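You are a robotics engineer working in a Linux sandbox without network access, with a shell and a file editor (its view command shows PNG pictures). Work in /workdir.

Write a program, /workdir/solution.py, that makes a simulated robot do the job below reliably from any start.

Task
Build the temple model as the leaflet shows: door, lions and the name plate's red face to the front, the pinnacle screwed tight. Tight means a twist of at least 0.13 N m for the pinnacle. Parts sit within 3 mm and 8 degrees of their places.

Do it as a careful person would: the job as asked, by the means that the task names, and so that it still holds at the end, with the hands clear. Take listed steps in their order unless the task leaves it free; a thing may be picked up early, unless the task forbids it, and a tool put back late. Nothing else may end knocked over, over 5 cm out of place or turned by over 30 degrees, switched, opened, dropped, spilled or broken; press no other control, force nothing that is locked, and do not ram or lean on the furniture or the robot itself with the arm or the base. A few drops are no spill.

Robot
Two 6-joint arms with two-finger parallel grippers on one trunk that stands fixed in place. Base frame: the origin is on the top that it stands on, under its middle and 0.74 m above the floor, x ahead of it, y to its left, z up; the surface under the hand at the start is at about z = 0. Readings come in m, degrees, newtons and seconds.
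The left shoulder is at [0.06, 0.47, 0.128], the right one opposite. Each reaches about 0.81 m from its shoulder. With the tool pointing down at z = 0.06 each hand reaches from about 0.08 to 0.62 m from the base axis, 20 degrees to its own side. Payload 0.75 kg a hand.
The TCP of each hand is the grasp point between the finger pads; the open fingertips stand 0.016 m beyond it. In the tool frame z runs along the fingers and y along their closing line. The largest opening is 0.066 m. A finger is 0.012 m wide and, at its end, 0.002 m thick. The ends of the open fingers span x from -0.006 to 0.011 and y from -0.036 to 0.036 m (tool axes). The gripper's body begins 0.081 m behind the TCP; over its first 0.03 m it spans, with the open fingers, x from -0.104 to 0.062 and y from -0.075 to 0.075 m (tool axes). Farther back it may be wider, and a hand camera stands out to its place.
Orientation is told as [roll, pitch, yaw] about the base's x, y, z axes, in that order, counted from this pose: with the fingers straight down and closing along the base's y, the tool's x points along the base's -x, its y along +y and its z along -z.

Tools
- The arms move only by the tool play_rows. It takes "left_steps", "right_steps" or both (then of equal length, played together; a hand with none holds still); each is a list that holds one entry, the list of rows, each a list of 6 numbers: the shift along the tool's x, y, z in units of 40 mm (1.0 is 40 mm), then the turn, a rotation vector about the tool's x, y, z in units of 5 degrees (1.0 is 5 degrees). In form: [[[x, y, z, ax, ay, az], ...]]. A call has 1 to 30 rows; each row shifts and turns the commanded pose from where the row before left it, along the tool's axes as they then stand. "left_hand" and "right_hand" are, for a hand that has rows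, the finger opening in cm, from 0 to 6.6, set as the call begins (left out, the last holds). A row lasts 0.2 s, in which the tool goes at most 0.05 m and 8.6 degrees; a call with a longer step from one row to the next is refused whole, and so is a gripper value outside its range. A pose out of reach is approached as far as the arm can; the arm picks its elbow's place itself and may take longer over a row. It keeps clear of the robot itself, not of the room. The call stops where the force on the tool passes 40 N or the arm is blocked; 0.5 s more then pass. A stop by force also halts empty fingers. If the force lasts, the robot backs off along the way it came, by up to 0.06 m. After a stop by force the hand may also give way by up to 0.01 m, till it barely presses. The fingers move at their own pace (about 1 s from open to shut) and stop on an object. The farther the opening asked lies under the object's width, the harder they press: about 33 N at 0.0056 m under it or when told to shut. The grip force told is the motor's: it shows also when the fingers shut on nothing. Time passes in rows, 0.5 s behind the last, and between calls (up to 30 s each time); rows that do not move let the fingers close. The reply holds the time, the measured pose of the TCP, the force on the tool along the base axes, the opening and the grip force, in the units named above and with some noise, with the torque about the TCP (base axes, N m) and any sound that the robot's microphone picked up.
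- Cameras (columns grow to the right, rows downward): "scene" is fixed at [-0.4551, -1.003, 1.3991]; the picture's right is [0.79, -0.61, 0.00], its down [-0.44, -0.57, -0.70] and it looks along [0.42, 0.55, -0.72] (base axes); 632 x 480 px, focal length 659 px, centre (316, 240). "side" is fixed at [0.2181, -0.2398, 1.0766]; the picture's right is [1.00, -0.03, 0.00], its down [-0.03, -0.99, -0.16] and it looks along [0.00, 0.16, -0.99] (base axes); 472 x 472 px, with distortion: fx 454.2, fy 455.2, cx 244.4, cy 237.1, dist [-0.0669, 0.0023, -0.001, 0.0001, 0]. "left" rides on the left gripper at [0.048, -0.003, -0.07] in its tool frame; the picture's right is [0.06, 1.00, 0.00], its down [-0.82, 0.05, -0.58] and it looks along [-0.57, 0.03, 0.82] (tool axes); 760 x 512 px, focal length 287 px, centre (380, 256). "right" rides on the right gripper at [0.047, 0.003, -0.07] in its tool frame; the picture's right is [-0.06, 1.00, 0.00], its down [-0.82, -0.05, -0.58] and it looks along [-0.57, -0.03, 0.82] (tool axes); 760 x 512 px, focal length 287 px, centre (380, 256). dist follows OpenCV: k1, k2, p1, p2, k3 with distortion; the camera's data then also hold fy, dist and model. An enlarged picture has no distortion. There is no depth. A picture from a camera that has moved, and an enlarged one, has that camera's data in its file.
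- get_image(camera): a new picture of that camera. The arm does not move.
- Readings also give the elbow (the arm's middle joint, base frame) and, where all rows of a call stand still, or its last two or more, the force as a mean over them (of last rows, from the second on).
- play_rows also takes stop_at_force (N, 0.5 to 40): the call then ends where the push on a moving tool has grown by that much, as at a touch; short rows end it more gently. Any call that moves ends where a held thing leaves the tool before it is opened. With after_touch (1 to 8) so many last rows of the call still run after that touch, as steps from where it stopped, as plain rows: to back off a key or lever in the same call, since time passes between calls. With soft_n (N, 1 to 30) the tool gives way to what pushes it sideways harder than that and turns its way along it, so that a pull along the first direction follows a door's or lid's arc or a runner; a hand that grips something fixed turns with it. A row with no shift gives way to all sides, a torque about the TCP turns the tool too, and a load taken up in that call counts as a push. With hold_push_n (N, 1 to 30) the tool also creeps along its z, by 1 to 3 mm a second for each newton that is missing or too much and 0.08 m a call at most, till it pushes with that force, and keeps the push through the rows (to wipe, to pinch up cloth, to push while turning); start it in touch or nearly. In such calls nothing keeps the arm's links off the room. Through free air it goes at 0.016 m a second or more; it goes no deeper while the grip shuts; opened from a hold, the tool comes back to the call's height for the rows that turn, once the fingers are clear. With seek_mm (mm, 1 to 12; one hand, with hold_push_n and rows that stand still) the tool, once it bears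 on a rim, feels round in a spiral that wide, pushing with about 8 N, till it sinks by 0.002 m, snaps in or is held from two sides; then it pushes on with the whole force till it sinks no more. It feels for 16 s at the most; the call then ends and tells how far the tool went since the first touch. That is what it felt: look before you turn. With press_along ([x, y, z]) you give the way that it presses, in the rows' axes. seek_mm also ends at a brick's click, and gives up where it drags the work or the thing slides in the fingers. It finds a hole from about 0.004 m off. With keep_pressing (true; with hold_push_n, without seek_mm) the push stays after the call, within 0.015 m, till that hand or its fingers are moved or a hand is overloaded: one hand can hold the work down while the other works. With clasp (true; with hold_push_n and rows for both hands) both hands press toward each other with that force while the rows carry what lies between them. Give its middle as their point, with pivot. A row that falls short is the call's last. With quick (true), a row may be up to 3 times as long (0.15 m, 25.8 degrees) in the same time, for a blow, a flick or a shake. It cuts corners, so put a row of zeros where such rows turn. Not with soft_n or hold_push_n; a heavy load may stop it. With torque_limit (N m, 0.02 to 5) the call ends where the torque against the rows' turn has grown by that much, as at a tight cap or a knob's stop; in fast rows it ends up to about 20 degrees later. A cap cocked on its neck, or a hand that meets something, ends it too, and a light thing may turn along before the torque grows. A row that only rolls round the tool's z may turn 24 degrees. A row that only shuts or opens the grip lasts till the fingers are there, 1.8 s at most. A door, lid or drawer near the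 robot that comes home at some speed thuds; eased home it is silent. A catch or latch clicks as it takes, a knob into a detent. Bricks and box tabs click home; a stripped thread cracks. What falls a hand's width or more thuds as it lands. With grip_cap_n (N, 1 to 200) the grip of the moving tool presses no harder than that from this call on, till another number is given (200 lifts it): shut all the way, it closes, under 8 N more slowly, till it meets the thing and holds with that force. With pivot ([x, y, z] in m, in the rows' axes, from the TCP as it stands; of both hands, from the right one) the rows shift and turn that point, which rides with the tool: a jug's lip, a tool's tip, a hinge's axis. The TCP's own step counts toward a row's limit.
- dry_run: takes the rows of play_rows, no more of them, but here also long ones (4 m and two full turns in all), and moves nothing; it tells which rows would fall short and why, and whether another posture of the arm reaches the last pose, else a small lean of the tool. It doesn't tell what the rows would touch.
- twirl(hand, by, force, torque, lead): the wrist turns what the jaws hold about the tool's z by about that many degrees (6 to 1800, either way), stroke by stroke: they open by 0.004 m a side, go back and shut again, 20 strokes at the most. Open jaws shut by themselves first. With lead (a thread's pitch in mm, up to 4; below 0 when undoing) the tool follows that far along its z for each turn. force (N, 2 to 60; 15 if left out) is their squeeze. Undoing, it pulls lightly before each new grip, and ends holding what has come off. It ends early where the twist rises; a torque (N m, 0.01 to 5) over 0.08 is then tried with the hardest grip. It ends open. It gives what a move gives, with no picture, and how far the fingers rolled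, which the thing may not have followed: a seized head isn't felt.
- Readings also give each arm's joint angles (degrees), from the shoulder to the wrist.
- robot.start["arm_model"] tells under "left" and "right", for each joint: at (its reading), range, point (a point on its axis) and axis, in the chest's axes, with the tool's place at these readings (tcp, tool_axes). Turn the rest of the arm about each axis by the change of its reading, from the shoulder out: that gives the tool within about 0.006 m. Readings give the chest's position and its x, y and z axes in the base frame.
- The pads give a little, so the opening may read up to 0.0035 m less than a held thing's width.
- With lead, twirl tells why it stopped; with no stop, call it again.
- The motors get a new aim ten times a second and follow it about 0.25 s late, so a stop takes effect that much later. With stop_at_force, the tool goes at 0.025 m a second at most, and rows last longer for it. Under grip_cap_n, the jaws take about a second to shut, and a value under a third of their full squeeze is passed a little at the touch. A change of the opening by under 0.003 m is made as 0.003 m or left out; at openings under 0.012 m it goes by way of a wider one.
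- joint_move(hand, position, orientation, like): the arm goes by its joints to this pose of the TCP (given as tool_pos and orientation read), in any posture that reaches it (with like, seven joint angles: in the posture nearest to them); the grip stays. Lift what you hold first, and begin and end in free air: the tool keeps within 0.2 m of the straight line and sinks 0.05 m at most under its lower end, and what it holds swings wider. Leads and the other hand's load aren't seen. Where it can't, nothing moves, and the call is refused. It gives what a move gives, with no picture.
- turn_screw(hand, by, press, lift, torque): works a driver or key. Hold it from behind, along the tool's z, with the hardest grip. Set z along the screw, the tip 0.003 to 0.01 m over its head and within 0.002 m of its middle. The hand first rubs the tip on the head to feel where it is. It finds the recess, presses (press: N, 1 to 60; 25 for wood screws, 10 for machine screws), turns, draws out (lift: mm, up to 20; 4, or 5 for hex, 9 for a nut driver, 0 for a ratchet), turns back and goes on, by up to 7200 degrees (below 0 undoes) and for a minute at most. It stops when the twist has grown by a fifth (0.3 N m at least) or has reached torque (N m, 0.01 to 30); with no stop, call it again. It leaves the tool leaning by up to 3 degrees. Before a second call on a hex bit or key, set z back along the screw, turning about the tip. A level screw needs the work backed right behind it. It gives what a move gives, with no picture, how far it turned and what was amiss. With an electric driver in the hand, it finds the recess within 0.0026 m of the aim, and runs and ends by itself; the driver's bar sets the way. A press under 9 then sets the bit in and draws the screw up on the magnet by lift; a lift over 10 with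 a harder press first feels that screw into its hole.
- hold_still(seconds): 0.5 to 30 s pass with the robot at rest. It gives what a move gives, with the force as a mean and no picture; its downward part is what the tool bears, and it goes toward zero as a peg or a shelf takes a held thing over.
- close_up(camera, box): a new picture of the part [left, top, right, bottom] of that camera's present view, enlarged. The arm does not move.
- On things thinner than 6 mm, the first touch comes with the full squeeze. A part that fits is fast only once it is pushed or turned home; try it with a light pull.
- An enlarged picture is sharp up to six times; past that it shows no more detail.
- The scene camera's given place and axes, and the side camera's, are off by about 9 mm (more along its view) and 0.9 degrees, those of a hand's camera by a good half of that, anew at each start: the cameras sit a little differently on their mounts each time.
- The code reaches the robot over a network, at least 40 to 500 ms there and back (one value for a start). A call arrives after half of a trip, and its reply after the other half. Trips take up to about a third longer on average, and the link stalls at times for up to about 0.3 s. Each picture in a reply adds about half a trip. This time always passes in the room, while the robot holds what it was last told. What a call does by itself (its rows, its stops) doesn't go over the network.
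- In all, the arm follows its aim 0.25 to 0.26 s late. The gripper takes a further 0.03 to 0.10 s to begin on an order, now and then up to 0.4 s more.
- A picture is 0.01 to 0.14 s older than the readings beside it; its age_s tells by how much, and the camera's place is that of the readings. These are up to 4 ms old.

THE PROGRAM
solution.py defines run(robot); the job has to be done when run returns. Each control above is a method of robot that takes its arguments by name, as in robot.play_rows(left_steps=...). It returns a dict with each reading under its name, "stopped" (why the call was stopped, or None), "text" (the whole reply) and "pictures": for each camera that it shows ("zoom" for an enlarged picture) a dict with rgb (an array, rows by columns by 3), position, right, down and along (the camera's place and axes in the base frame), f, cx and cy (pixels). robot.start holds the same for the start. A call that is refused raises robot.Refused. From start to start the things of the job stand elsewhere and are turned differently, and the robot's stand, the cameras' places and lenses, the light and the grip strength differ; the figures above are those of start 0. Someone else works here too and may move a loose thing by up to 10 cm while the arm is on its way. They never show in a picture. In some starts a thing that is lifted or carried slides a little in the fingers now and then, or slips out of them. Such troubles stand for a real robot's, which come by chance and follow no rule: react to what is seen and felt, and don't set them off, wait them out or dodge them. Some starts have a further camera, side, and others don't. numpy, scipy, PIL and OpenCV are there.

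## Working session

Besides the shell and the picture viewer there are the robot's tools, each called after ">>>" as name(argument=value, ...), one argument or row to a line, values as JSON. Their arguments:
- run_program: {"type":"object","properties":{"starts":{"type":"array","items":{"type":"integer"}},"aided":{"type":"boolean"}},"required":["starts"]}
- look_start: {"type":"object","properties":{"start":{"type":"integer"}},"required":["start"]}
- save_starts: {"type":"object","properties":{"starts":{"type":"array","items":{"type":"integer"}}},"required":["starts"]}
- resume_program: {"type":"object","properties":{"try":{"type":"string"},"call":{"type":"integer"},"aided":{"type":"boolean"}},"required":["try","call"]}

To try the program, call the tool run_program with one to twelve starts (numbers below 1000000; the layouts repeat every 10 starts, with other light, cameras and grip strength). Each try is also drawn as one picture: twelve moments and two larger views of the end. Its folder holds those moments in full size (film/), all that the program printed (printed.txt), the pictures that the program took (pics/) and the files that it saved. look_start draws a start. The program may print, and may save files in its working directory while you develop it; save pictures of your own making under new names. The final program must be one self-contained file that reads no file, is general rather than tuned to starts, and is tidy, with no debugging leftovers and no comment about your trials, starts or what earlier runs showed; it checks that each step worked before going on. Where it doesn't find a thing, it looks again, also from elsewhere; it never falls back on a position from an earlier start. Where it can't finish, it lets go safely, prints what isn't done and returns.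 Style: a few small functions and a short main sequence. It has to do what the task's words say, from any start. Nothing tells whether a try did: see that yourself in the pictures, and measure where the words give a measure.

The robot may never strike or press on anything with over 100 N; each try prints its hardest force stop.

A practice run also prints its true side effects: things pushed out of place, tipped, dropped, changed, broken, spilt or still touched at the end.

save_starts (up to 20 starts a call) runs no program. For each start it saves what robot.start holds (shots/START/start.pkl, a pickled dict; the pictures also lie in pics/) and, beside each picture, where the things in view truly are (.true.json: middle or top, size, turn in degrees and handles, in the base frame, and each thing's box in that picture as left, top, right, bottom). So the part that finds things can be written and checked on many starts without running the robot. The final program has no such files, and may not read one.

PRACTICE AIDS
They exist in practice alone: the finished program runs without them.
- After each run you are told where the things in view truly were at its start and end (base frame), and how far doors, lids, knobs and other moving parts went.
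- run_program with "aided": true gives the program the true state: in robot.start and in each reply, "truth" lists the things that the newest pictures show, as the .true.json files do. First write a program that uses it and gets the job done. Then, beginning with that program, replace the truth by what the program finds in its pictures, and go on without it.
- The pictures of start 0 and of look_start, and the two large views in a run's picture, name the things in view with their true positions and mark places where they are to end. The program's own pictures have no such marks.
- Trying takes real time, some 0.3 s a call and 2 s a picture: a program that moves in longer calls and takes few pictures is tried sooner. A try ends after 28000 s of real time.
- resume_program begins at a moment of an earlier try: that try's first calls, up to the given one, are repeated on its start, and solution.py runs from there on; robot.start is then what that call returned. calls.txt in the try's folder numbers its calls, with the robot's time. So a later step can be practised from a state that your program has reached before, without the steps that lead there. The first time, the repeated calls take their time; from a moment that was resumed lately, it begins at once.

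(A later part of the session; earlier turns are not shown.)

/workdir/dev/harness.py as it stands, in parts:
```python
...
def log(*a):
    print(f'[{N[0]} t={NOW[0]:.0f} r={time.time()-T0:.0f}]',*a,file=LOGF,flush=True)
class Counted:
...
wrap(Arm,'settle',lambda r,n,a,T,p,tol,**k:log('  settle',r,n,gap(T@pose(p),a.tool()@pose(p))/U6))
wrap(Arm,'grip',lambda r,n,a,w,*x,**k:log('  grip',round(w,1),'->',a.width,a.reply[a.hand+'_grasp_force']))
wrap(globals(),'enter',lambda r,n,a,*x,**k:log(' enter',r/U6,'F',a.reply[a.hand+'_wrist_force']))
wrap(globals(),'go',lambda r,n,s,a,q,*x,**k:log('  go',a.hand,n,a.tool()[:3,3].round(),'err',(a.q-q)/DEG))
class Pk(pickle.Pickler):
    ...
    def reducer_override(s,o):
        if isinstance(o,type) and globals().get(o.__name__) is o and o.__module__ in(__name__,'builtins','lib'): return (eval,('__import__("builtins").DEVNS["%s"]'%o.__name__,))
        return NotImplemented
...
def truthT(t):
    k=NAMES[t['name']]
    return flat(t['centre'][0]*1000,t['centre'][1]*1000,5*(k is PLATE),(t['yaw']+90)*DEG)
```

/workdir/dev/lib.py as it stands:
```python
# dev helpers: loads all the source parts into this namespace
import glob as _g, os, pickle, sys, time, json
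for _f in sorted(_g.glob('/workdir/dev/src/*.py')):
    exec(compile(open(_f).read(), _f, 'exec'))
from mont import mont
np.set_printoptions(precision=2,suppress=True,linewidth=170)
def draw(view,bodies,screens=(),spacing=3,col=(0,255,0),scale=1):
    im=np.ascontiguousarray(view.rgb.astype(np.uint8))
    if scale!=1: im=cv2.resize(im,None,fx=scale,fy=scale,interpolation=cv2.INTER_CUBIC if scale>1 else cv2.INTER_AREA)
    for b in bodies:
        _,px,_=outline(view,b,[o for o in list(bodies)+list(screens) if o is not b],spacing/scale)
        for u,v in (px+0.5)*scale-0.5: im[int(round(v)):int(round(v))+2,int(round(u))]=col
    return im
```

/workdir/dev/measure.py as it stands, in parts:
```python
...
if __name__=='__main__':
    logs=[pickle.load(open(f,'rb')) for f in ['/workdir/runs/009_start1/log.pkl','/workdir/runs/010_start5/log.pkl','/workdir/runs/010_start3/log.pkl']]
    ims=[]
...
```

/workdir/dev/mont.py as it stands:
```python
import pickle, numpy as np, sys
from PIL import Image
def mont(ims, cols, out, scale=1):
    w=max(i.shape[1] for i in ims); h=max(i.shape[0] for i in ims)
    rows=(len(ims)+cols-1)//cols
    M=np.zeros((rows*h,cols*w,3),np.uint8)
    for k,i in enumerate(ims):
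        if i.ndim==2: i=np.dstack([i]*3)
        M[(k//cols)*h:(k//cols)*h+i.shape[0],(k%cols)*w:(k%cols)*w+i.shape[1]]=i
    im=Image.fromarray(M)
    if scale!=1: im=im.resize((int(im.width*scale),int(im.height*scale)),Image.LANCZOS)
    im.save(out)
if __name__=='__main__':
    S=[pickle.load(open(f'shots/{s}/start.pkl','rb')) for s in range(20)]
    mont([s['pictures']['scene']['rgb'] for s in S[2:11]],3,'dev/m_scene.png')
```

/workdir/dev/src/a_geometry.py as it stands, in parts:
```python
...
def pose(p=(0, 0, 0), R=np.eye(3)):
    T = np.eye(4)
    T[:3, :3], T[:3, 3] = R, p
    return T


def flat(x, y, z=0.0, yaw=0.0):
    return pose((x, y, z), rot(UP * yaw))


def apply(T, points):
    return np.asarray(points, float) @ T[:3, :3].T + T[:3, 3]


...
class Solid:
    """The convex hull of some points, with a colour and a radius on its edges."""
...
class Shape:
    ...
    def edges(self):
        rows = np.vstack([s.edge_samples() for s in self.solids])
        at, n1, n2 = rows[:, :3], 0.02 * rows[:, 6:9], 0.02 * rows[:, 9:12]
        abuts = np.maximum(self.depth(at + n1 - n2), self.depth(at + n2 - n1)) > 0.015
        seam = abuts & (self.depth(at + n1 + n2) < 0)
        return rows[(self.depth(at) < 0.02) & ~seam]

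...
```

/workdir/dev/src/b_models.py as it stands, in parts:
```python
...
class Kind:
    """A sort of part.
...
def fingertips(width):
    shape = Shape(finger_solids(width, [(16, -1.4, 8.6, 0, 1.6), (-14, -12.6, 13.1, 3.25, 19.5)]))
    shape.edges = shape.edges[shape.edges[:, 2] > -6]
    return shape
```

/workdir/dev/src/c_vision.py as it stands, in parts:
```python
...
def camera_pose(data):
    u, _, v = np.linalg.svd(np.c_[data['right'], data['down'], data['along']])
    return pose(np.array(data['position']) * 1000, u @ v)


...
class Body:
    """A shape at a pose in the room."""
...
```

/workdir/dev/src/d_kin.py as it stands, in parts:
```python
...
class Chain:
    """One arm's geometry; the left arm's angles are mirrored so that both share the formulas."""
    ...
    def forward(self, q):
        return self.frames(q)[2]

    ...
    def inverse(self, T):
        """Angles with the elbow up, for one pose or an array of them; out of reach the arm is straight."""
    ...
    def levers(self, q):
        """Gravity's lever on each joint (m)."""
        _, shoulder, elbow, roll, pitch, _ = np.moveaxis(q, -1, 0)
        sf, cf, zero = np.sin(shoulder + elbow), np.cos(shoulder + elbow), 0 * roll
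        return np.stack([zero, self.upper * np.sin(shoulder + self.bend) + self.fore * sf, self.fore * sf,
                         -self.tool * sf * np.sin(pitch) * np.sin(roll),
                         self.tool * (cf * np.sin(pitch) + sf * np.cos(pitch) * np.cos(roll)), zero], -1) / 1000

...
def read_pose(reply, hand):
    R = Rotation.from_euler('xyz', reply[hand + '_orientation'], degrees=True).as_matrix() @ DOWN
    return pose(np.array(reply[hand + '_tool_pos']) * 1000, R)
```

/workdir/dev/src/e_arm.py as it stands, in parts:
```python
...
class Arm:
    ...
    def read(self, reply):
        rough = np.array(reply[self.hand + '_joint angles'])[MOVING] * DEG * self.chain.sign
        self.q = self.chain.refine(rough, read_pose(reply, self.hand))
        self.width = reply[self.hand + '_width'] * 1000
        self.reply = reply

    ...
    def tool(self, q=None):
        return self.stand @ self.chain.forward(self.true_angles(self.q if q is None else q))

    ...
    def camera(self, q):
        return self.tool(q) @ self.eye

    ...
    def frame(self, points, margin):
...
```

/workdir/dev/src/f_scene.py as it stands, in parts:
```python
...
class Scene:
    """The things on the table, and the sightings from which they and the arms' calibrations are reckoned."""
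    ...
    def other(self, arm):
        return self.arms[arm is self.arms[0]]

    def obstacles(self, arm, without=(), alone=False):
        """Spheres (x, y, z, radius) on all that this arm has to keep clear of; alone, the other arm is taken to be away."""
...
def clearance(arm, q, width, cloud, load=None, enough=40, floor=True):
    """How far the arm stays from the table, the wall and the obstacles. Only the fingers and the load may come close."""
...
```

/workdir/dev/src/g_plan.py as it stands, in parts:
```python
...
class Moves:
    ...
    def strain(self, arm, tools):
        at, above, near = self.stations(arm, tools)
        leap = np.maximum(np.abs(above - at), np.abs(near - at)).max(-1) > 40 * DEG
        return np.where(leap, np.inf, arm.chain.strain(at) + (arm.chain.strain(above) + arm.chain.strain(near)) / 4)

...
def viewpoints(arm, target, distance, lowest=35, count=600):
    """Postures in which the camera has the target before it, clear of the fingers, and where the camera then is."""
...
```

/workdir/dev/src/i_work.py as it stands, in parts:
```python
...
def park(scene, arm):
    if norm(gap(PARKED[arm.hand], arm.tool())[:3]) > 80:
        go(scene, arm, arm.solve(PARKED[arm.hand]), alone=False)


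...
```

View /workdir/start0/pics/000_scene.png

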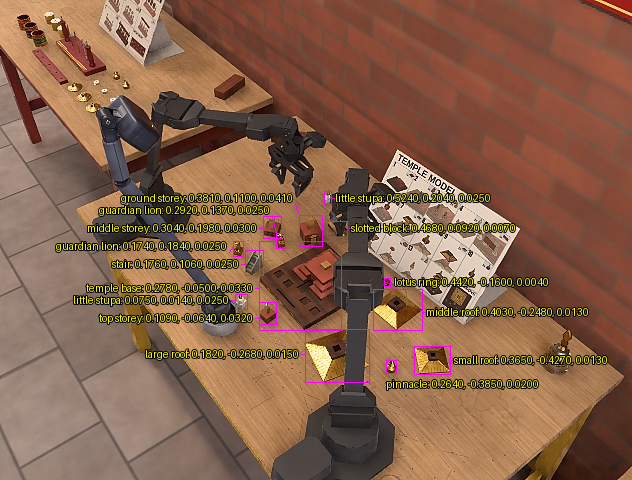

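View /workdir/start0/pics/000_side.png

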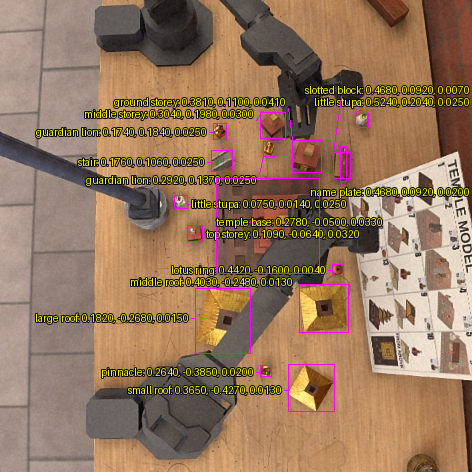

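```bash
cd /workdir; cat runs/011_start3/log.txt | cut -c1-170 | sed -n 1,200p | grep -v "fit .* base" | head -120; ls runs; python3 - <<E
import pickle
for s in range(20):
    st=pickle.load(open(f'shots/{s}/start.pkl','rb')); print(s,list(st['pictures']),end='; ')
E
```

```text
[0 t=0 r=0] ['stair', 'lion', 'lion', 'stupa', 'stupa', 'name plate', 'ground storey', 'large roof', 'middle storey', 'middle roof', 'top storey', 'small roof', 'lotus ri
[2 t=6 r=4]   go left 2 [300. 540. 260.] err [-0.04 -0.13  0.03  0.07 -0.03 -0.03]
[4 t=10 r=6]   go right 4 [ 344. -188.  187.] err [-0.04 -0.01 -0.31  0.06  0.27  0.09]
[6 t=10 r=7]   fit 1 tips right m=0.78 [-0.83 -3.26 -2.08  0.06 -0.11 -0.02]
[7 t=16 r=12]   go right 1 [ 340. -175.  155.] err [-0.17 -0.06  0.14  0.08 -0.03 -0.04]
[9 t=22 r=18]   go right 1 [ 345. -188.  215.] err [-0.14  0.09 -0.01  0.03  0.01 -0.23]
[11 t=25 r=21]   go right 1 [ 268. -110.  160.] err [-0.16 -0.19  0.14  0.13 -0.26 -0.03]
[13 t=28 r=24]   go right 1 [289. -95. 141.] err [ 0.1  -0.31  0.23 -0.06 -0.09 -0.18]
[15 t=32 r=27]   go right 1 [ 268. -104.  138.] err [ 0.05 -0.09  0.05 -0.05 -0.12 -0.19]
[17 t=36 r=29]   go right 1 [ 241. -104.  205.] err [-0.12 -0.19  0.21  0.04 -0.17 -0.15]
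[18 t=36 r=30] right [ 0.49  0.11 -0.18 -2.15  1.24  2.35] [-2.65  2.02 -1.33 -0.2  -0.1  -0.05]
[19 t=41 r=33]   go right 1 [ 300. -539.  260.] err [ 0.24  0.04 -0.06 -0.15  0.21  0.23]
[20 t=46 r=36]   go left 2 [321.  -5. 174.] err [ 0.02 -0.18  0.24  0.07  0.05 -0.19]
[22 t=46 r=38]   fit 9 tips left m=0.71 [ 3.73  1.05 -4.37  0.09  0.2  -0.01]
[23 t=52 r=43]   go left 1 [301. -27. 146.] err [-0.1  -0.21  0.29  0.3  -0.02 -0.25]
[25 t=56 r=48]   go left 1 [284. -64. 157.] err [ 0.09 -0.25  0.36 -0.07 -0.03  0.02]
[27 t=60 r=51]   go left 1 [285. -71. 177.] err [-0.05  0.13 -0.16  0.05  0.16  0.01]
[29 t=64 r=54]   go left 1 [292. -76. 170.] err [-0.09 -0.34  0.24  0.07  0.03  0.2 ]
[31 t=68 r=56]   go left 1 [328. -70. 148.] err [-0.03  0.03 -0.    0.09 -0.07  0.15]
[33 t=71 r=59]   go left 1 [256. -94. 167.] err [ 0.    0.27  0.08 -0.27 -0.03  0.1 ]
[34 t=71 r=60] left [0. 0. 0. 0. 0. 0.] [ 2.33 -4.66 -2.22  0.07 -0.18  0.15]
[34 t=71 r=60] CHECKPOINT 34 
[34 t=71 r=60] PLAN stair right lean 7.999999999999981 [ 296.72 -150.97   11.2 ] True 0.2
[35 t=78 r=64]   go left 1 [301. 540. 261.] err [-0.03 -0.02 -0.25  0.08 -0.17  0.28]
[36 t=83 r=66]   go right 2 [128. -59. 108.] err [ 0.09  0.15 -0.13  0.08  0.09 -0.15]
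[37 t=83 r=67]   fit 17 stair right m=0.58 [ 1.1   0.15 -1.62  0.96 -2.79 -0.46]
[38 t=86 r=68]   settle True 0 [-1.12  0.83  0.26  0.15  0.   -0.03]
[39 t=87 r=69]   settle True 0 [-0.06  0.15  0.06  0.01  0.05  0.21]
[40 t=88 r=70]   grip 0 -> 24.8 32.3
[41 t=88 r=70]   fit 18 stair right m=0.66 [-1.01 -0.07 -0.19 -0.04  0.39  0.09]
[43 t=94 r=74]   go right 1 [ 309. -151.  114.] err [-0.1   0.15 -0.14 -0.04  0.1  -0.12]
[44 t=94 r=75]   fit 19 stair right m=0.69 [-0.03  0.09 -0.18  0.17  0.18 -0.02]
[51 t=102 r=83]   settle True 5 [ 0.05 -0.29  0.16  0.33 -0.3   0.14]
[52 t=104 r=84]  enter [-0.76 -0.5  -5.18 -0.92  0.71 -0.07] F [-3.1, -5.5, 0.4]
[53 t=106 r=86]  down [ 0.81  0.09 -0.27 -0.17 -0.12  0.21] [0.8, 0.8, 14.8]
[54 t=106 r=87]   fit 21 stair right m=0.69 [-0.41  0.1   0.4   0.15  0.48 -0.03]
[55 t=108 r=88]   grip 35.8 -> 35.7 0.1
[57 t=110 r=90]   fit 22 stair right m=0.79 [ 0.67 -0.67 -0.01 -0.88 -0.91 -0.75]
[57 t=110 r=90] PLACED stair [ 1.06 -0.47  0.11 -0.9  -0.51 -0.57]
[57 t=110 r=90] CHECKPOINT 57 
[57 t=110 r=90] PLAN lion left lean 15.999999999999993 [ 262.69 -111.6    11.21] True 0.3
[58 t=115 r=93]   go right 1 [ 300. -539.  260.] err [ 0.4   0.08 -0.   -0.16  0.18  0.57]
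[59 t=119 r=95]   go left 2 [249. 179. 108.] err [ 0.1  -0.46  0.34 -0.16  0.01  0.01]
[60 t=119 r=96]   fit 23 lion left m=0.18 [-0.4  -0.51 -0.19 -0.12  0.02  1.67]
[60 t=119 r=96] Traceback (most recent call last):
  File "solution.py", line 54, in run
    for kind,seat in FRONT_ROW[:3]: put(S,base,kind,seat); checkpoint((S,base))
                                    ~~~^^^^^^^^^^^^^^^^^^
  File "solution.py", line 35, in put
    take(S,arm,body,G[g],W[g])
    ~~~~^^^^^^^^^^^^^^^^^^^^^^
  File "/workdir/dev/src/i_work.py", line 98, in take
    raise Trouble('the %s is not where it was' % body.kind.name)
<run_path>.Trouble: the lion is not where it was

002_start1
003_start1
004_start1
005_start1
006_start1
007_start1
008_start1
009_start1
010_start3
010_start5
011_start3
0 ['scene', 'right', 'left', 'side']; 1 ['scene', 'right', 'left', 'side']; 2 ['scene', 'right', 'left', 'side']; 3 ['scene', 'right', 'left', 'side']; 4 ['scene', 'right', 'left', 'side']; 5 ['scene', 'right', 'left', 'side']; 6 ['scene', 'right', 'left', 'side']; 7 ['scene', 'right', 'left', 'side']; 8 ['scene', 'right', 'left', 'side']; 9 ['scene', 'right', 'left', 'side']; 10 ['scene', 'right', 'left', 'side']; 11 ['scene', 'right', 'left', 'side']; 12 ['scene', 'right', 'left', 'side']; 13 ['scene', 'right', 'left', 'side']; 14 ['scene', 'right', 'left', 'side']; 15 ['scene', 'right', 'left', 'side']; 16 ['scene', 'right', 'left', 'side']; 17 ['scene', 'right', 'left', 'side']; 18 ['scene', 'right', 'left', 'side']; 19 ['scene', 'right', 'left', 'side']; 
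```

```bash
cd /workdir; cat > dev/src/j_survey.py <<'E'


# ---------------------------------------------------------------- surveying the table

CELLS = np.mgrid[40:681:40, -640:641:40, 20:21].reshape(3, -1).T.astype(float)
UNSEEN = Kind('unseen things', [box((30, 700), 700, (0, 100)), Solid(LEAFLET.shape.points * (1, 1.7, 1) + (615, 0, 0))])
BAND = ([0, 0, 380, 256], [380, 0, 760, 256])


def covered(arm, q, points):
    """How well each point shows in the part of the picture that the fingers leave free."""
    T = arm.camera(q)
    local = apply(inv(T), points)
    across, down = (local[:, :2] / np.maximum(local[:, 2:], 1)).T
    steep = (T[2, 3] - points[:, 2]) / norm(local, axis=1) > 0.62
    return steep & (np.abs(across) < 1.15) & (down > -0.8) & (down < -0.3) & (norm(local, axis=1) * local[:, 2] < 450 ** 2)


def survey_postures(scene, arm, cells):
    """A short round of postures from which each cell is seen twice."""
    q = np.vstack([viewpoints(arm, cell, 300, 50, 60)[0] for cell in cells[RANDOM.integers(len(cells), size=150)]])
    q = q[RANDOM.permutation(len(q))[:500]]
    cloud = scene.obstacles(arm)
    q = np.array([p for p in q if clearance(arm, p, arm.width, cloud, enough=50) >= 50])
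    cover, need, chosen = np.array([covered(arm, p, cells) for p in q]), np.ones(len(cells)), []
    while len(chosen) < 8 and (cover @ need).max() > 5:
        best = (cover @ need).argmax()
        need = np.where(cover[best], (need == 1) * 0.4, need)
        chosen.append(q[best])
    while chosen:
        yield chosen.pop(norm(np.array(chosen) - arm.q, axis=1).argmin())
E
cat > solution.py <<'E'
import sys
sys.path.insert(0,'/workdir/dev')
exec(open('/workdir/dev/lib.py').read()); exec(open('/workdir/dev/harness.py').read())
def run(robot):
    robot=Counted(robot); rec=[]
    def keep(tag,a,data): rec.append((tag,a.hand,a.q,a.width,data))
    try:
        arms=[Arm(robot,h) for h in('left','right')]; S=Scene(arms)
        for y in (-350,350): S.add(UNSEEN,flat(0,y))
        base=[Body(BASE.shape,truthT(t),BASE) for t in robot.start['truth'] if t['name']=='temple base'][0]
        for a in arms[::-1]:
            park(S,S.other(a))
            cells=CELLS[CELLS[:,1]*np.sign(a.chain.shoulder[1])>-90]
            for q in survey_postures(S,a,cells):
                go(S,a,q)
                for b in BAND: keep('survey',a,robot.close_up(camera=a.hand,box=b)['pictures']['zoom'])
            keep('tips',a,robot.close_up(camera=a.hand,box=a.frame(apply(a.tool(), fingertips(a.width).edges[:, :3]), 10))['pictures']['zoom'])
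            done=[]; things=S.things
            for n in range(5):
                q,eyes=viewpoints(a,base.middle,210,35); cloud=S.obstacles(a)
                cost=a.chain.strain(q)/2-3*np.minimum(1.2,np.min([norm((q-d)[:,3:]*(1.5,1.5,1),axis=1) for d in done+[a.q]],axis=0))
                k=next(k for k in cost.argsort() if clearance(a,q[k],a.width,cloud)>35)
                go(S,a,q[k]); done.append(a.q)
                keep('base',a,robot.close_up(camera=a.hand,box=a.frame(apply(base.T,base.shape.points),25))['pictures']['zoom'])
    except Exception:
        import traceback; log(traceback.format_exc())
    pickle.dump((robot.start,rec),open('rec.pkl','wb'))
E
cat > dev/fake.py <<'E'
# kinematic stand-in for the robot, to catch plain bugs
import sys,pickle,os,numpy as np
os.makedirs('/tmp/fk',exist_ok=True); os.chdir('/tmp/fk')
ns={'__name__':'solution'}; exec(open('/workdir/solution.py').read(),ns); globals().update({k:v for k,v in ns.items() if k!='__name__'})
st=pickle.load(open('/workdir/runs/010_start3/log.pkl','rb'))[0]
class R:
    class Refused(Exception): pass
    def __init__(s): s.start=st; s.T={h:read_pose(st,h) for h in('left','right')}; s.K={h:Chain(st,h) for h in s.T}; s.w={h:.066 for h in s.T}; s.t=0; s.M={h:inv(s.T[h])@camera_pose(st['pictures'][h]) for h in s.T}
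    def rep(s):
        r=dict(t=s.t,stopped=None,text='')
        for h,T in s.T.items():
            K=s.K[h]; q=K.inverse(T); q=q-SAG*K.levers(q); T=K.forward(q)
            r.update({h+'_tool_pos':T[:3,3]/1000,h+'_orientation':Rotation.from_matrix(T[:3,:3]@DOWN).as_euler('xyz',degrees=True),h+'_joint angles':np.insert(q*K.sign/DEG,2,0),h+'_width':s.w[h],h+'_grasp_force':0,h+'_wrist_force':[0,0,0]})
        return r
    def joint_move(s,hand,position,orientation,like): s.T[hand]=read_pose({'a_tool_pos':position,'a_orientation':orientation},'a'); return s.rep()
    def play_rows(s,**k):
        for h in s.T:
            if h+'_hand' in k: s.w[h]=k[h+'_hand']/100 or WIDTH[0]/1000
            for r in k.get(h+'_steps',[[]])[0]:
                r=np.array(r); assert norm(r[:3])<1.25 and norm(r[3:])<1.72; s.T[h]=s.T[h]@pose(r[:3]*40,rot(r[3:]*5*DEG)); s.t+=.2
        s.t+=.7; return s.rep()
    def get_image(s,camera,key=None):
        C=read_pose(s.rep(),camera)@s.M[camera]; return dict(pictures={key or camera:{**st['pictures'][camera],'position':C[:3,3]/1000,'right':C[:3,0],'down':C[:3,1],'along':C[:3,2]}})
    def close_up(s,camera,box): return s.get_image(camera,'zoom')
WIDTH=[22]
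run(R()); print(open('log.txt').read())
E
export OMP_NUM_THREADS=1 OPENBLAS_NUM_THREADS=1; python3 dev/fake.py; df -h /workdir | tail -1
```

```text
[2 t=5 r=0]   go left 2 [300. 540. 260.] err [-0.   -0.01 -0.    0.    0.    0.  ]
[4 t=9 r=1]   go right 2 [ 415. -166.  274.] err [-0.   -0.01 -0.   -0.    0.01 -0.  ]
[7 t=13 r=1]   go right 1 [ 333. -552.  338.] err [ 0.   -0.01 -0.    0.    0.    0.  ]
[10 t=15 r=1]   go right 1 [ 334. -469.  337.] err [ 0.   -0.01 -0.    0.    0.    0.  ]
[13 t=19 r=1]   go right 1 [ 498. -206.  264.] err [-0.   -0.01 -0.    0.    0.   -0.  ]
[17 t=29 r=1]   go right 2 [ 309. -458.  278.] err [ 0. -0.  0. -0.  0.  0.]
[20 t=32 r=1]   go right 1 [ 298. -592.  288.] err [ 0. -0.  0. -0.  0.  0.]
[23 t=34 r=1]   go right 1 [ 284. -376.  300.] err [ 0.  0. -0. -0.  0. -0.]
[26 t=38 r=1]   go right 1 [ 423. -152.  258.] err [-0.   -0.01 -0.   -0.    0.   -0.  ]
[30 t=41 r=1]   go right 1 [ 265. -215.  204.] err [-0.  0.  0.  0.  0. -0.]
[33 t=48 r=1]   go right 2 [ 300. -189.  219.] err [-0. -0.  0.  0.  0. -0.]
[35 t=54 r=1]   go right 1 [ 332. -268.  186.] err [-0.  0.  0. -0.  0.  0.]
[38 t=63 r=1]   go right 2 [ 278. -155.  191.] err [-0.  0.  0.  0.  0. -0.]
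[40 t=66 r=1]   go right 1 [ 383. -191.  188.] err [-0. -0.  0. -0.  0.  0.]
[42 t=73 r=1]   go right 1 [ 300. -540.  260.] err [-0. -0. -0.  0.  0. -0.]
[43 t=77 r=1]   go left 1 [492. 143. 269.] err [-0.   -0.02 -0.   -0.    0.01  0.  ]
[47 t=85 r=2]   go left 2 [-94. 203. 309.] err [-0.   -0.01 -0.   -0.    0.   -0.  ]
[50 t=86 r=2]   go left 1 [-94. 203. 309.] err [-0.   -0.01 -0.   -0.    0.   -0.  ]
[53 t=89 r=2]   go left 1 [ 69. 312. 298.] err [-0. -0. -0. -0.  0. -0.]
[56 t=91 r=2]   go left 1 [150. 286. 302.] err [-0. -0. -0. -0.  0. -0.]
[59 t=94 r=2]   go left 1 [322. 147. 297.] err [ 0.   -0.01 -0.   -0.    0.   -0.  ]
[62 t=97 r=2]   go left 1 [371. 229. 287.] err [ 0.   -0.01 -0.   -0.    0.   -0.  ]
[65 t=101 r=2]   go left 1 [414. 623. 293.] err [ 0.   -0.01 -0.    0.    0.    0.  ]
[69 t=108 r=2]   go left 1 [266. -87. 183.] err [ 0. -0.  0. -0.  0. -0.]
[71 t=112 r=2]   go left 1 [266. -37. 195.] err [ 0.  0.  0.  0.  0. -0.]
[74 t=122 r=2]   go left 2 [245. -95. 197.] err [-0. -0. -0. -0.  0. -0.]
[76 t=125 r=2]   go left 1 [374. -25. 187.] err [ 0. -0.  0.  0.  0.  0.]
[78 t=130 r=2]   go left 1 [367. -17. 190.] err [ 0. -0.  0.  0.  0.  0.]

/dev/vda        252G  2.2G   79G   3% /
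```

```bash
cd /workdir; python3 - <<'E'
p='dev/src/j_survey.py'; s=open(p).read()
s=s.replace("q = np.array([p for p in q if clearance(arm, p, arm.width, cloud, enough=50) >= 50])","q = np.array([p for p in q if arm.tool(p)[0, 3] > 120 and clearance(arm, p, arm.width, cloud, enough=50) >= 50])")
s=s.replace("""        chosen.append(q[best])
""","""        cover[norm(q - q[best], axis=1) < 0.3] = False
        chosen.append(q[best])
""")
open(p,'w').write(s)
E
export OMP_NUM_THREADS=1 OPENBLAS_NUM_THREADS=1; python3 dev/fake.py | cut -c1-60
```

```text
[2 t=5 r=0]   go left 2 [300. 540. 260.] err [-0.   -0.01 -0
[4 t=9 r=1]   go right 2 [ 415. -166.  274.] err [-0.   -0.0
[7 t=13 r=1]   go right 1 [ 333. -552.  338.] err [ 0.   -0.
[10 t=15 r=1]   go right 1 [ 334. -469.  337.] err [ 0.   -0
[13 t=19 r=1]   go right 1 [ 498. -206.  264.] err [-0.   -0
[17 t=29 r=1]   go right 2 [ 309. -458.  278.] err [ 0. -0. 
[20 t=32 r=1]   go right 1 [ 298. -592.  288.] err [ 0. -0. 
[23 t=34 r=1]   go right 1 [ 284. -376.  300.] err [ 0.  0. 
[26 t=38 r=1]   go right 1 [ 423. -152.  258.] err [-0.   -0
[30 t=41 r=1]   go right 1 [ 265. -215.  204.] err [-0.  0. 
[33 t=48 r=1]   go right 2 [ 300. -189.  219.] err [-0. -0. 
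[35 t=54 r=1]   go right 1 [ 332. -268.  186.] err [-0.  0. 
[38 t=63 r=1]   go right 2 [ 278. -155.  191.] err [-0.  0. 
[40 t=66 r=1]   go right 1 [ 383. -191.  188.] err [-0. -0. 
[42 t=73 r=1]   go right 1 [ 300. -540.  260.] err [-0. -0. 
[43 t=76 r=1]   go left 1 [177. 325. 247.] err [-0.   -0.01 
[46 t=81 r=1]   go left 1 [122. 311. 286.] err [ 0.   -0.01 
[49 t=85 r=1]   go left 1 [322. 147. 297.] err [-0.   -0.01 
[52 t=87 r=2]   go left 1 [228. 272. 319.] err [-0.   -0.01 
[55 t=91 r=2]   go left 1 [467. 445. 296.] err [-0.   -0.01 
[58 t=94 r=2]   go left 1 [414. 623. 293.] err [-0.   -0.01 
[61 t=99 r=2]   go left 1 [345. 163. 330.] err [-0.   -0.01 
[65 t=108 r=2]   go left 2 [348. 165. 338.] err [-0.   -0.01
[69 t=113 r=2]   go left 1 [266. -87. 183.] err [-0. -0.  0.
[71 t=118 r=2]   go left 1 [266. -37. 195.] err [-0.  0.  0.
[74 t=128 r=2]   go left 2 [245. -95. 197.] err [-0. -0.  0.
[76 t=131 r=2]   go left 1 [374. -25. 187.] err [-0. -0.  0.
[78 t=136 r=2]   go left 1 [367. -17. 190.] err [ 0. -0.  0.
```

>>> run_program(
  starts=[20,21],
  aided=true,
)

```text
start 20: the program ran to its end; ended at 156 s after 81 calls; force stops 0; side effects: none; picture: runs/012_start20/film.png
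truly, at the start (base frame, m): stair middle [0.176, 0.106, 0.025], turned -74.0 degrees; guardian lion middle [0.292, 0.137, 0.025], turned -24.0 degrees; guardian lion middle [0.174, 0.184, 0.025], turned -53.0 degrees; little stupa middle [0.524, 0.204, 0.025], turned -70.0 degrees; little stupa middle [0.075, 0.014, 0.025], turned 23.0 degrees; name plate middle [0.468, 0.092, 0.02], turned -97.0 degrees; ground storey middle [0.381, 0.11, 0.041], turned -17.0 degrees; large roof middle [0.182, -0.268, 0.015], turned -105.0 degrees; middle storey middle [0.304, 0.198, 0.03], turned -52.0 degrees; middle roof middle [0.403, -0.248, 0.013], turned -85.0 degrees; top storey middle [0.109, -0.064, 0.032], turned 96.0 degrees; small roof middle [0.365, -0.427, 0.013], turned 147.0 degrees; lotus ring middle [0.442, -0.16, 0.004], turned 136.0 degrees; pinnacle middle [0.264, -0.385, 0.02], turned -120.0 degrees; slotted block middle [0.468, 0.092, 0.007], turned -97.0 degrees; temple base middle [0.278, -0.05, 0.033], turned -90.0 degrees
truly, at the end (base frame, m): stair middle [0.176, 0.106, 0.025], turned -74.0 degrees; guardian lion middle [0.292, 0.137, 0.025], turned -24.0 degrees; guardian lion middle [0.174, 0.184, 0.025], turned -53.0 degrees; little stupa middle [0.524, 0.204, 0.025], turned -70.0 degrees; little stupa middle [0.075, 0.014, 0.025], turned 23.0 degrees; name plate middle [0.468, 0.092, 0.02], turned -97.0 degrees; ground storey middle [0.381, 0.11, 0.041], turned -17.0 degrees; large roof middle [0.182, -0.268, 0.015], turned -105.0 degrees; middle storey middle [0.304, 0.198, 0.03], turned -52.0 degrees; middle roof middle [0.403, -0.248, 0.013], turned -85.0 degrees; top storey middle [0.109, -0.064, 0.032], turned 96.0 degrees; small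 roof middle [0.365, -0.427, 0.013], turned 147.0 degrees; lotus ring middle [0.442, -0.16, 0.004], turned 136.0 degrees; pinnacle middle [0.264, -0.385, 0.02], turned -120.0 degrees; temple base middle [0.278, -0.05, 0.033], turned -90.0 degrees; slotted block middle [0.468, 0.092, 0.007], turned -97.0 degrees

start 21: the program ran to its end; ended at 163 s after 80 calls; force stops 0; side effects: none; picture: runs/012_start21/film.png
truly, at the start (base frame, m): stair middle [0.326, 0.087, 0.025], turned -86.0 degrees; guardian lion middle [0.151, 0.063, 0.025], turned -149.0 degrees; guardian lion middle [0.256, 0.079, 0.025], turned -114.0 degrees; little stupa middle [0.479, 0.178, 0.025], turned -60.0 degrees; little stupa middle [0.491, 0.004, 0.025], turned -11.0 degrees; name plate middle [0.396, 0.136, 0.02], turned -107.0 degrees; ground storey middle [0.144, -0.125, 0.041], turned -5.0 degrees; large roof middle [0.254, -0.353, 0.015], turned 176.0 degrees; middle storey middle [0.403, 0.26, 0.03], turned 112.0 degrees; middle roof middle [0.391, -0.355, 0.013], turned -88.0 degrees; top storey middle [0.413, 0.048, 0.032], turned -62.0 degrees; small roof middle [0.553, -0.526, 0.013], turned 123.0 degrees; lotus ring middle [0.354, -0.47, 0.004], turned 103.0 degrees; pinnacle middle [0.303, -0.506, 0.009], turned 116.0 degrees; slotted block middle [0.396, 0.136, 0.007], turned -107.0 degrees; temple base middle [0.328, -0.15, 0.033], turned -90.0 degrees
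truly, at the end (base frame, m): stair middle [0.326, 0.087, 0.025], turned -86.0 degrees; guardian lion middle [0.151, 0.063, 0.025], turned -149.0 degrees; guardian lion middle [0.256, 0.079, 0.025], turned -114.0 degrees; little stupa middle [0.479, 0.178, 0.025], turned -60.0 degrees; little stupa middle [0.491, 0.004, 0.025], turned -11.0 degrees; name plate middle [0.396, 0.136, 0.02], turned -107.0 degrees; ground storey middle [0.144, -0.125, 0.041], turned -5.0 degrees; large roof middle [0.254, -0.353, 0.015], turned 176.0 degrees; middle storey middle [0.403, 0.26, 0.03], turned 112.0 degrees; middle roof middle [0.391, -0.355, 0.013], turned -88.0 degrees; top storey middle [0.413, 0.048, 0.032], turned -62.0 degrees; small roof middle [0.553, -0.526, 0.013], turned 123.0 degrees; lotus ring middle [0.354, -0.47, 0.004], turned 103.0 degrees; pinnacle middle [0.303, -0.506, 0.009], turned 116.0 degrees; temple base middle [0.328, -0.15, 0.033], turned -90.0 degrees; slotted block middle [0.396, 0.136, 0.007], turned -107.0 degrees
```

```bash
cd /workdir; tail -3 runs/012_start21/log.txt; ls -la --time-style=full-iso runs/012_start2*/rec.pkl; cat dev/mont.py; python3 - <<'E'
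import pickle,sys,cv2,numpy as np
sys.path.insert(0,'dev')
from mont import mont
st,rec=pickle.load(open('runs/012_start21/rec.pkl','rb'))
ims=[cv2.resize(r[4]['rgb'],None,fx=.5,fy=.5,interpolation=cv2.INTER_AREA) for r in rec if r[0]=='survey']
mont(ims,4,'dev/m.png'); print(len(ims),rec[0][4]['rgb'].shape,rec[0][4]['f'])
E
```

```text
[73 t=143 r=97]   go left 2 [246. -96. 189.] err [ 0.05 -0.17  0.7   0.04 -0.38  0.04]
[76 t=152 r=103]   go left 2 [328. -71. 171.] err [-0.13  0.03  0.12  0.23  0.14 -0.05]
[79 t=162 r=109]   go left 2 [314. -15. 195.] err [ 0.07  0.14  0.31  0.09 -0.1   0.09]
-rw-r--r-- 1 agent agent 55303105 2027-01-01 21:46:55.426461539 +0000 runs/012_start20/rec.pkl
-rw-r--r-- 1 agent agent 55303104 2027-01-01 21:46:56.322461577 +0000 runs/012_start21/rec.pkl
import pickle, numpy as np, sys
from PIL import Image
def mont(ims, cols, out, scale=1):
    w=max(i.shape[1] for i in ims); h=max(i.shape[0] for i in ims)
    rows=(len(ims)+cols-1)//cols
    M=np.zeros((rows*h,cols*w,3),np.uint8)
    for k,i in enumerate(ims):
        if i.ndim==2: i=np.dstack([i]*3)
        M[(k//cols)*h:(k//cols)*h+i.shape[0],(k%cols)*w:(k%cols)*w+i.shape[1]]=i
    im=Image.fromarray(M)
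    if scale!=1: im=im.resize((int(im.width*scale),int(im.height*scale)),Image.LANCZOS)
    im.save(out)
if __name__=='__main__':
    S=[pickle.load(open(f'shots/{s}/start.pkl','rb')) for s in range(20)]
    mont([s['pictures']['scene']['rgb'] for s in S[2:11]],3,'dev/m_scene.png')
32 (512, 760, 3) 573.3
```

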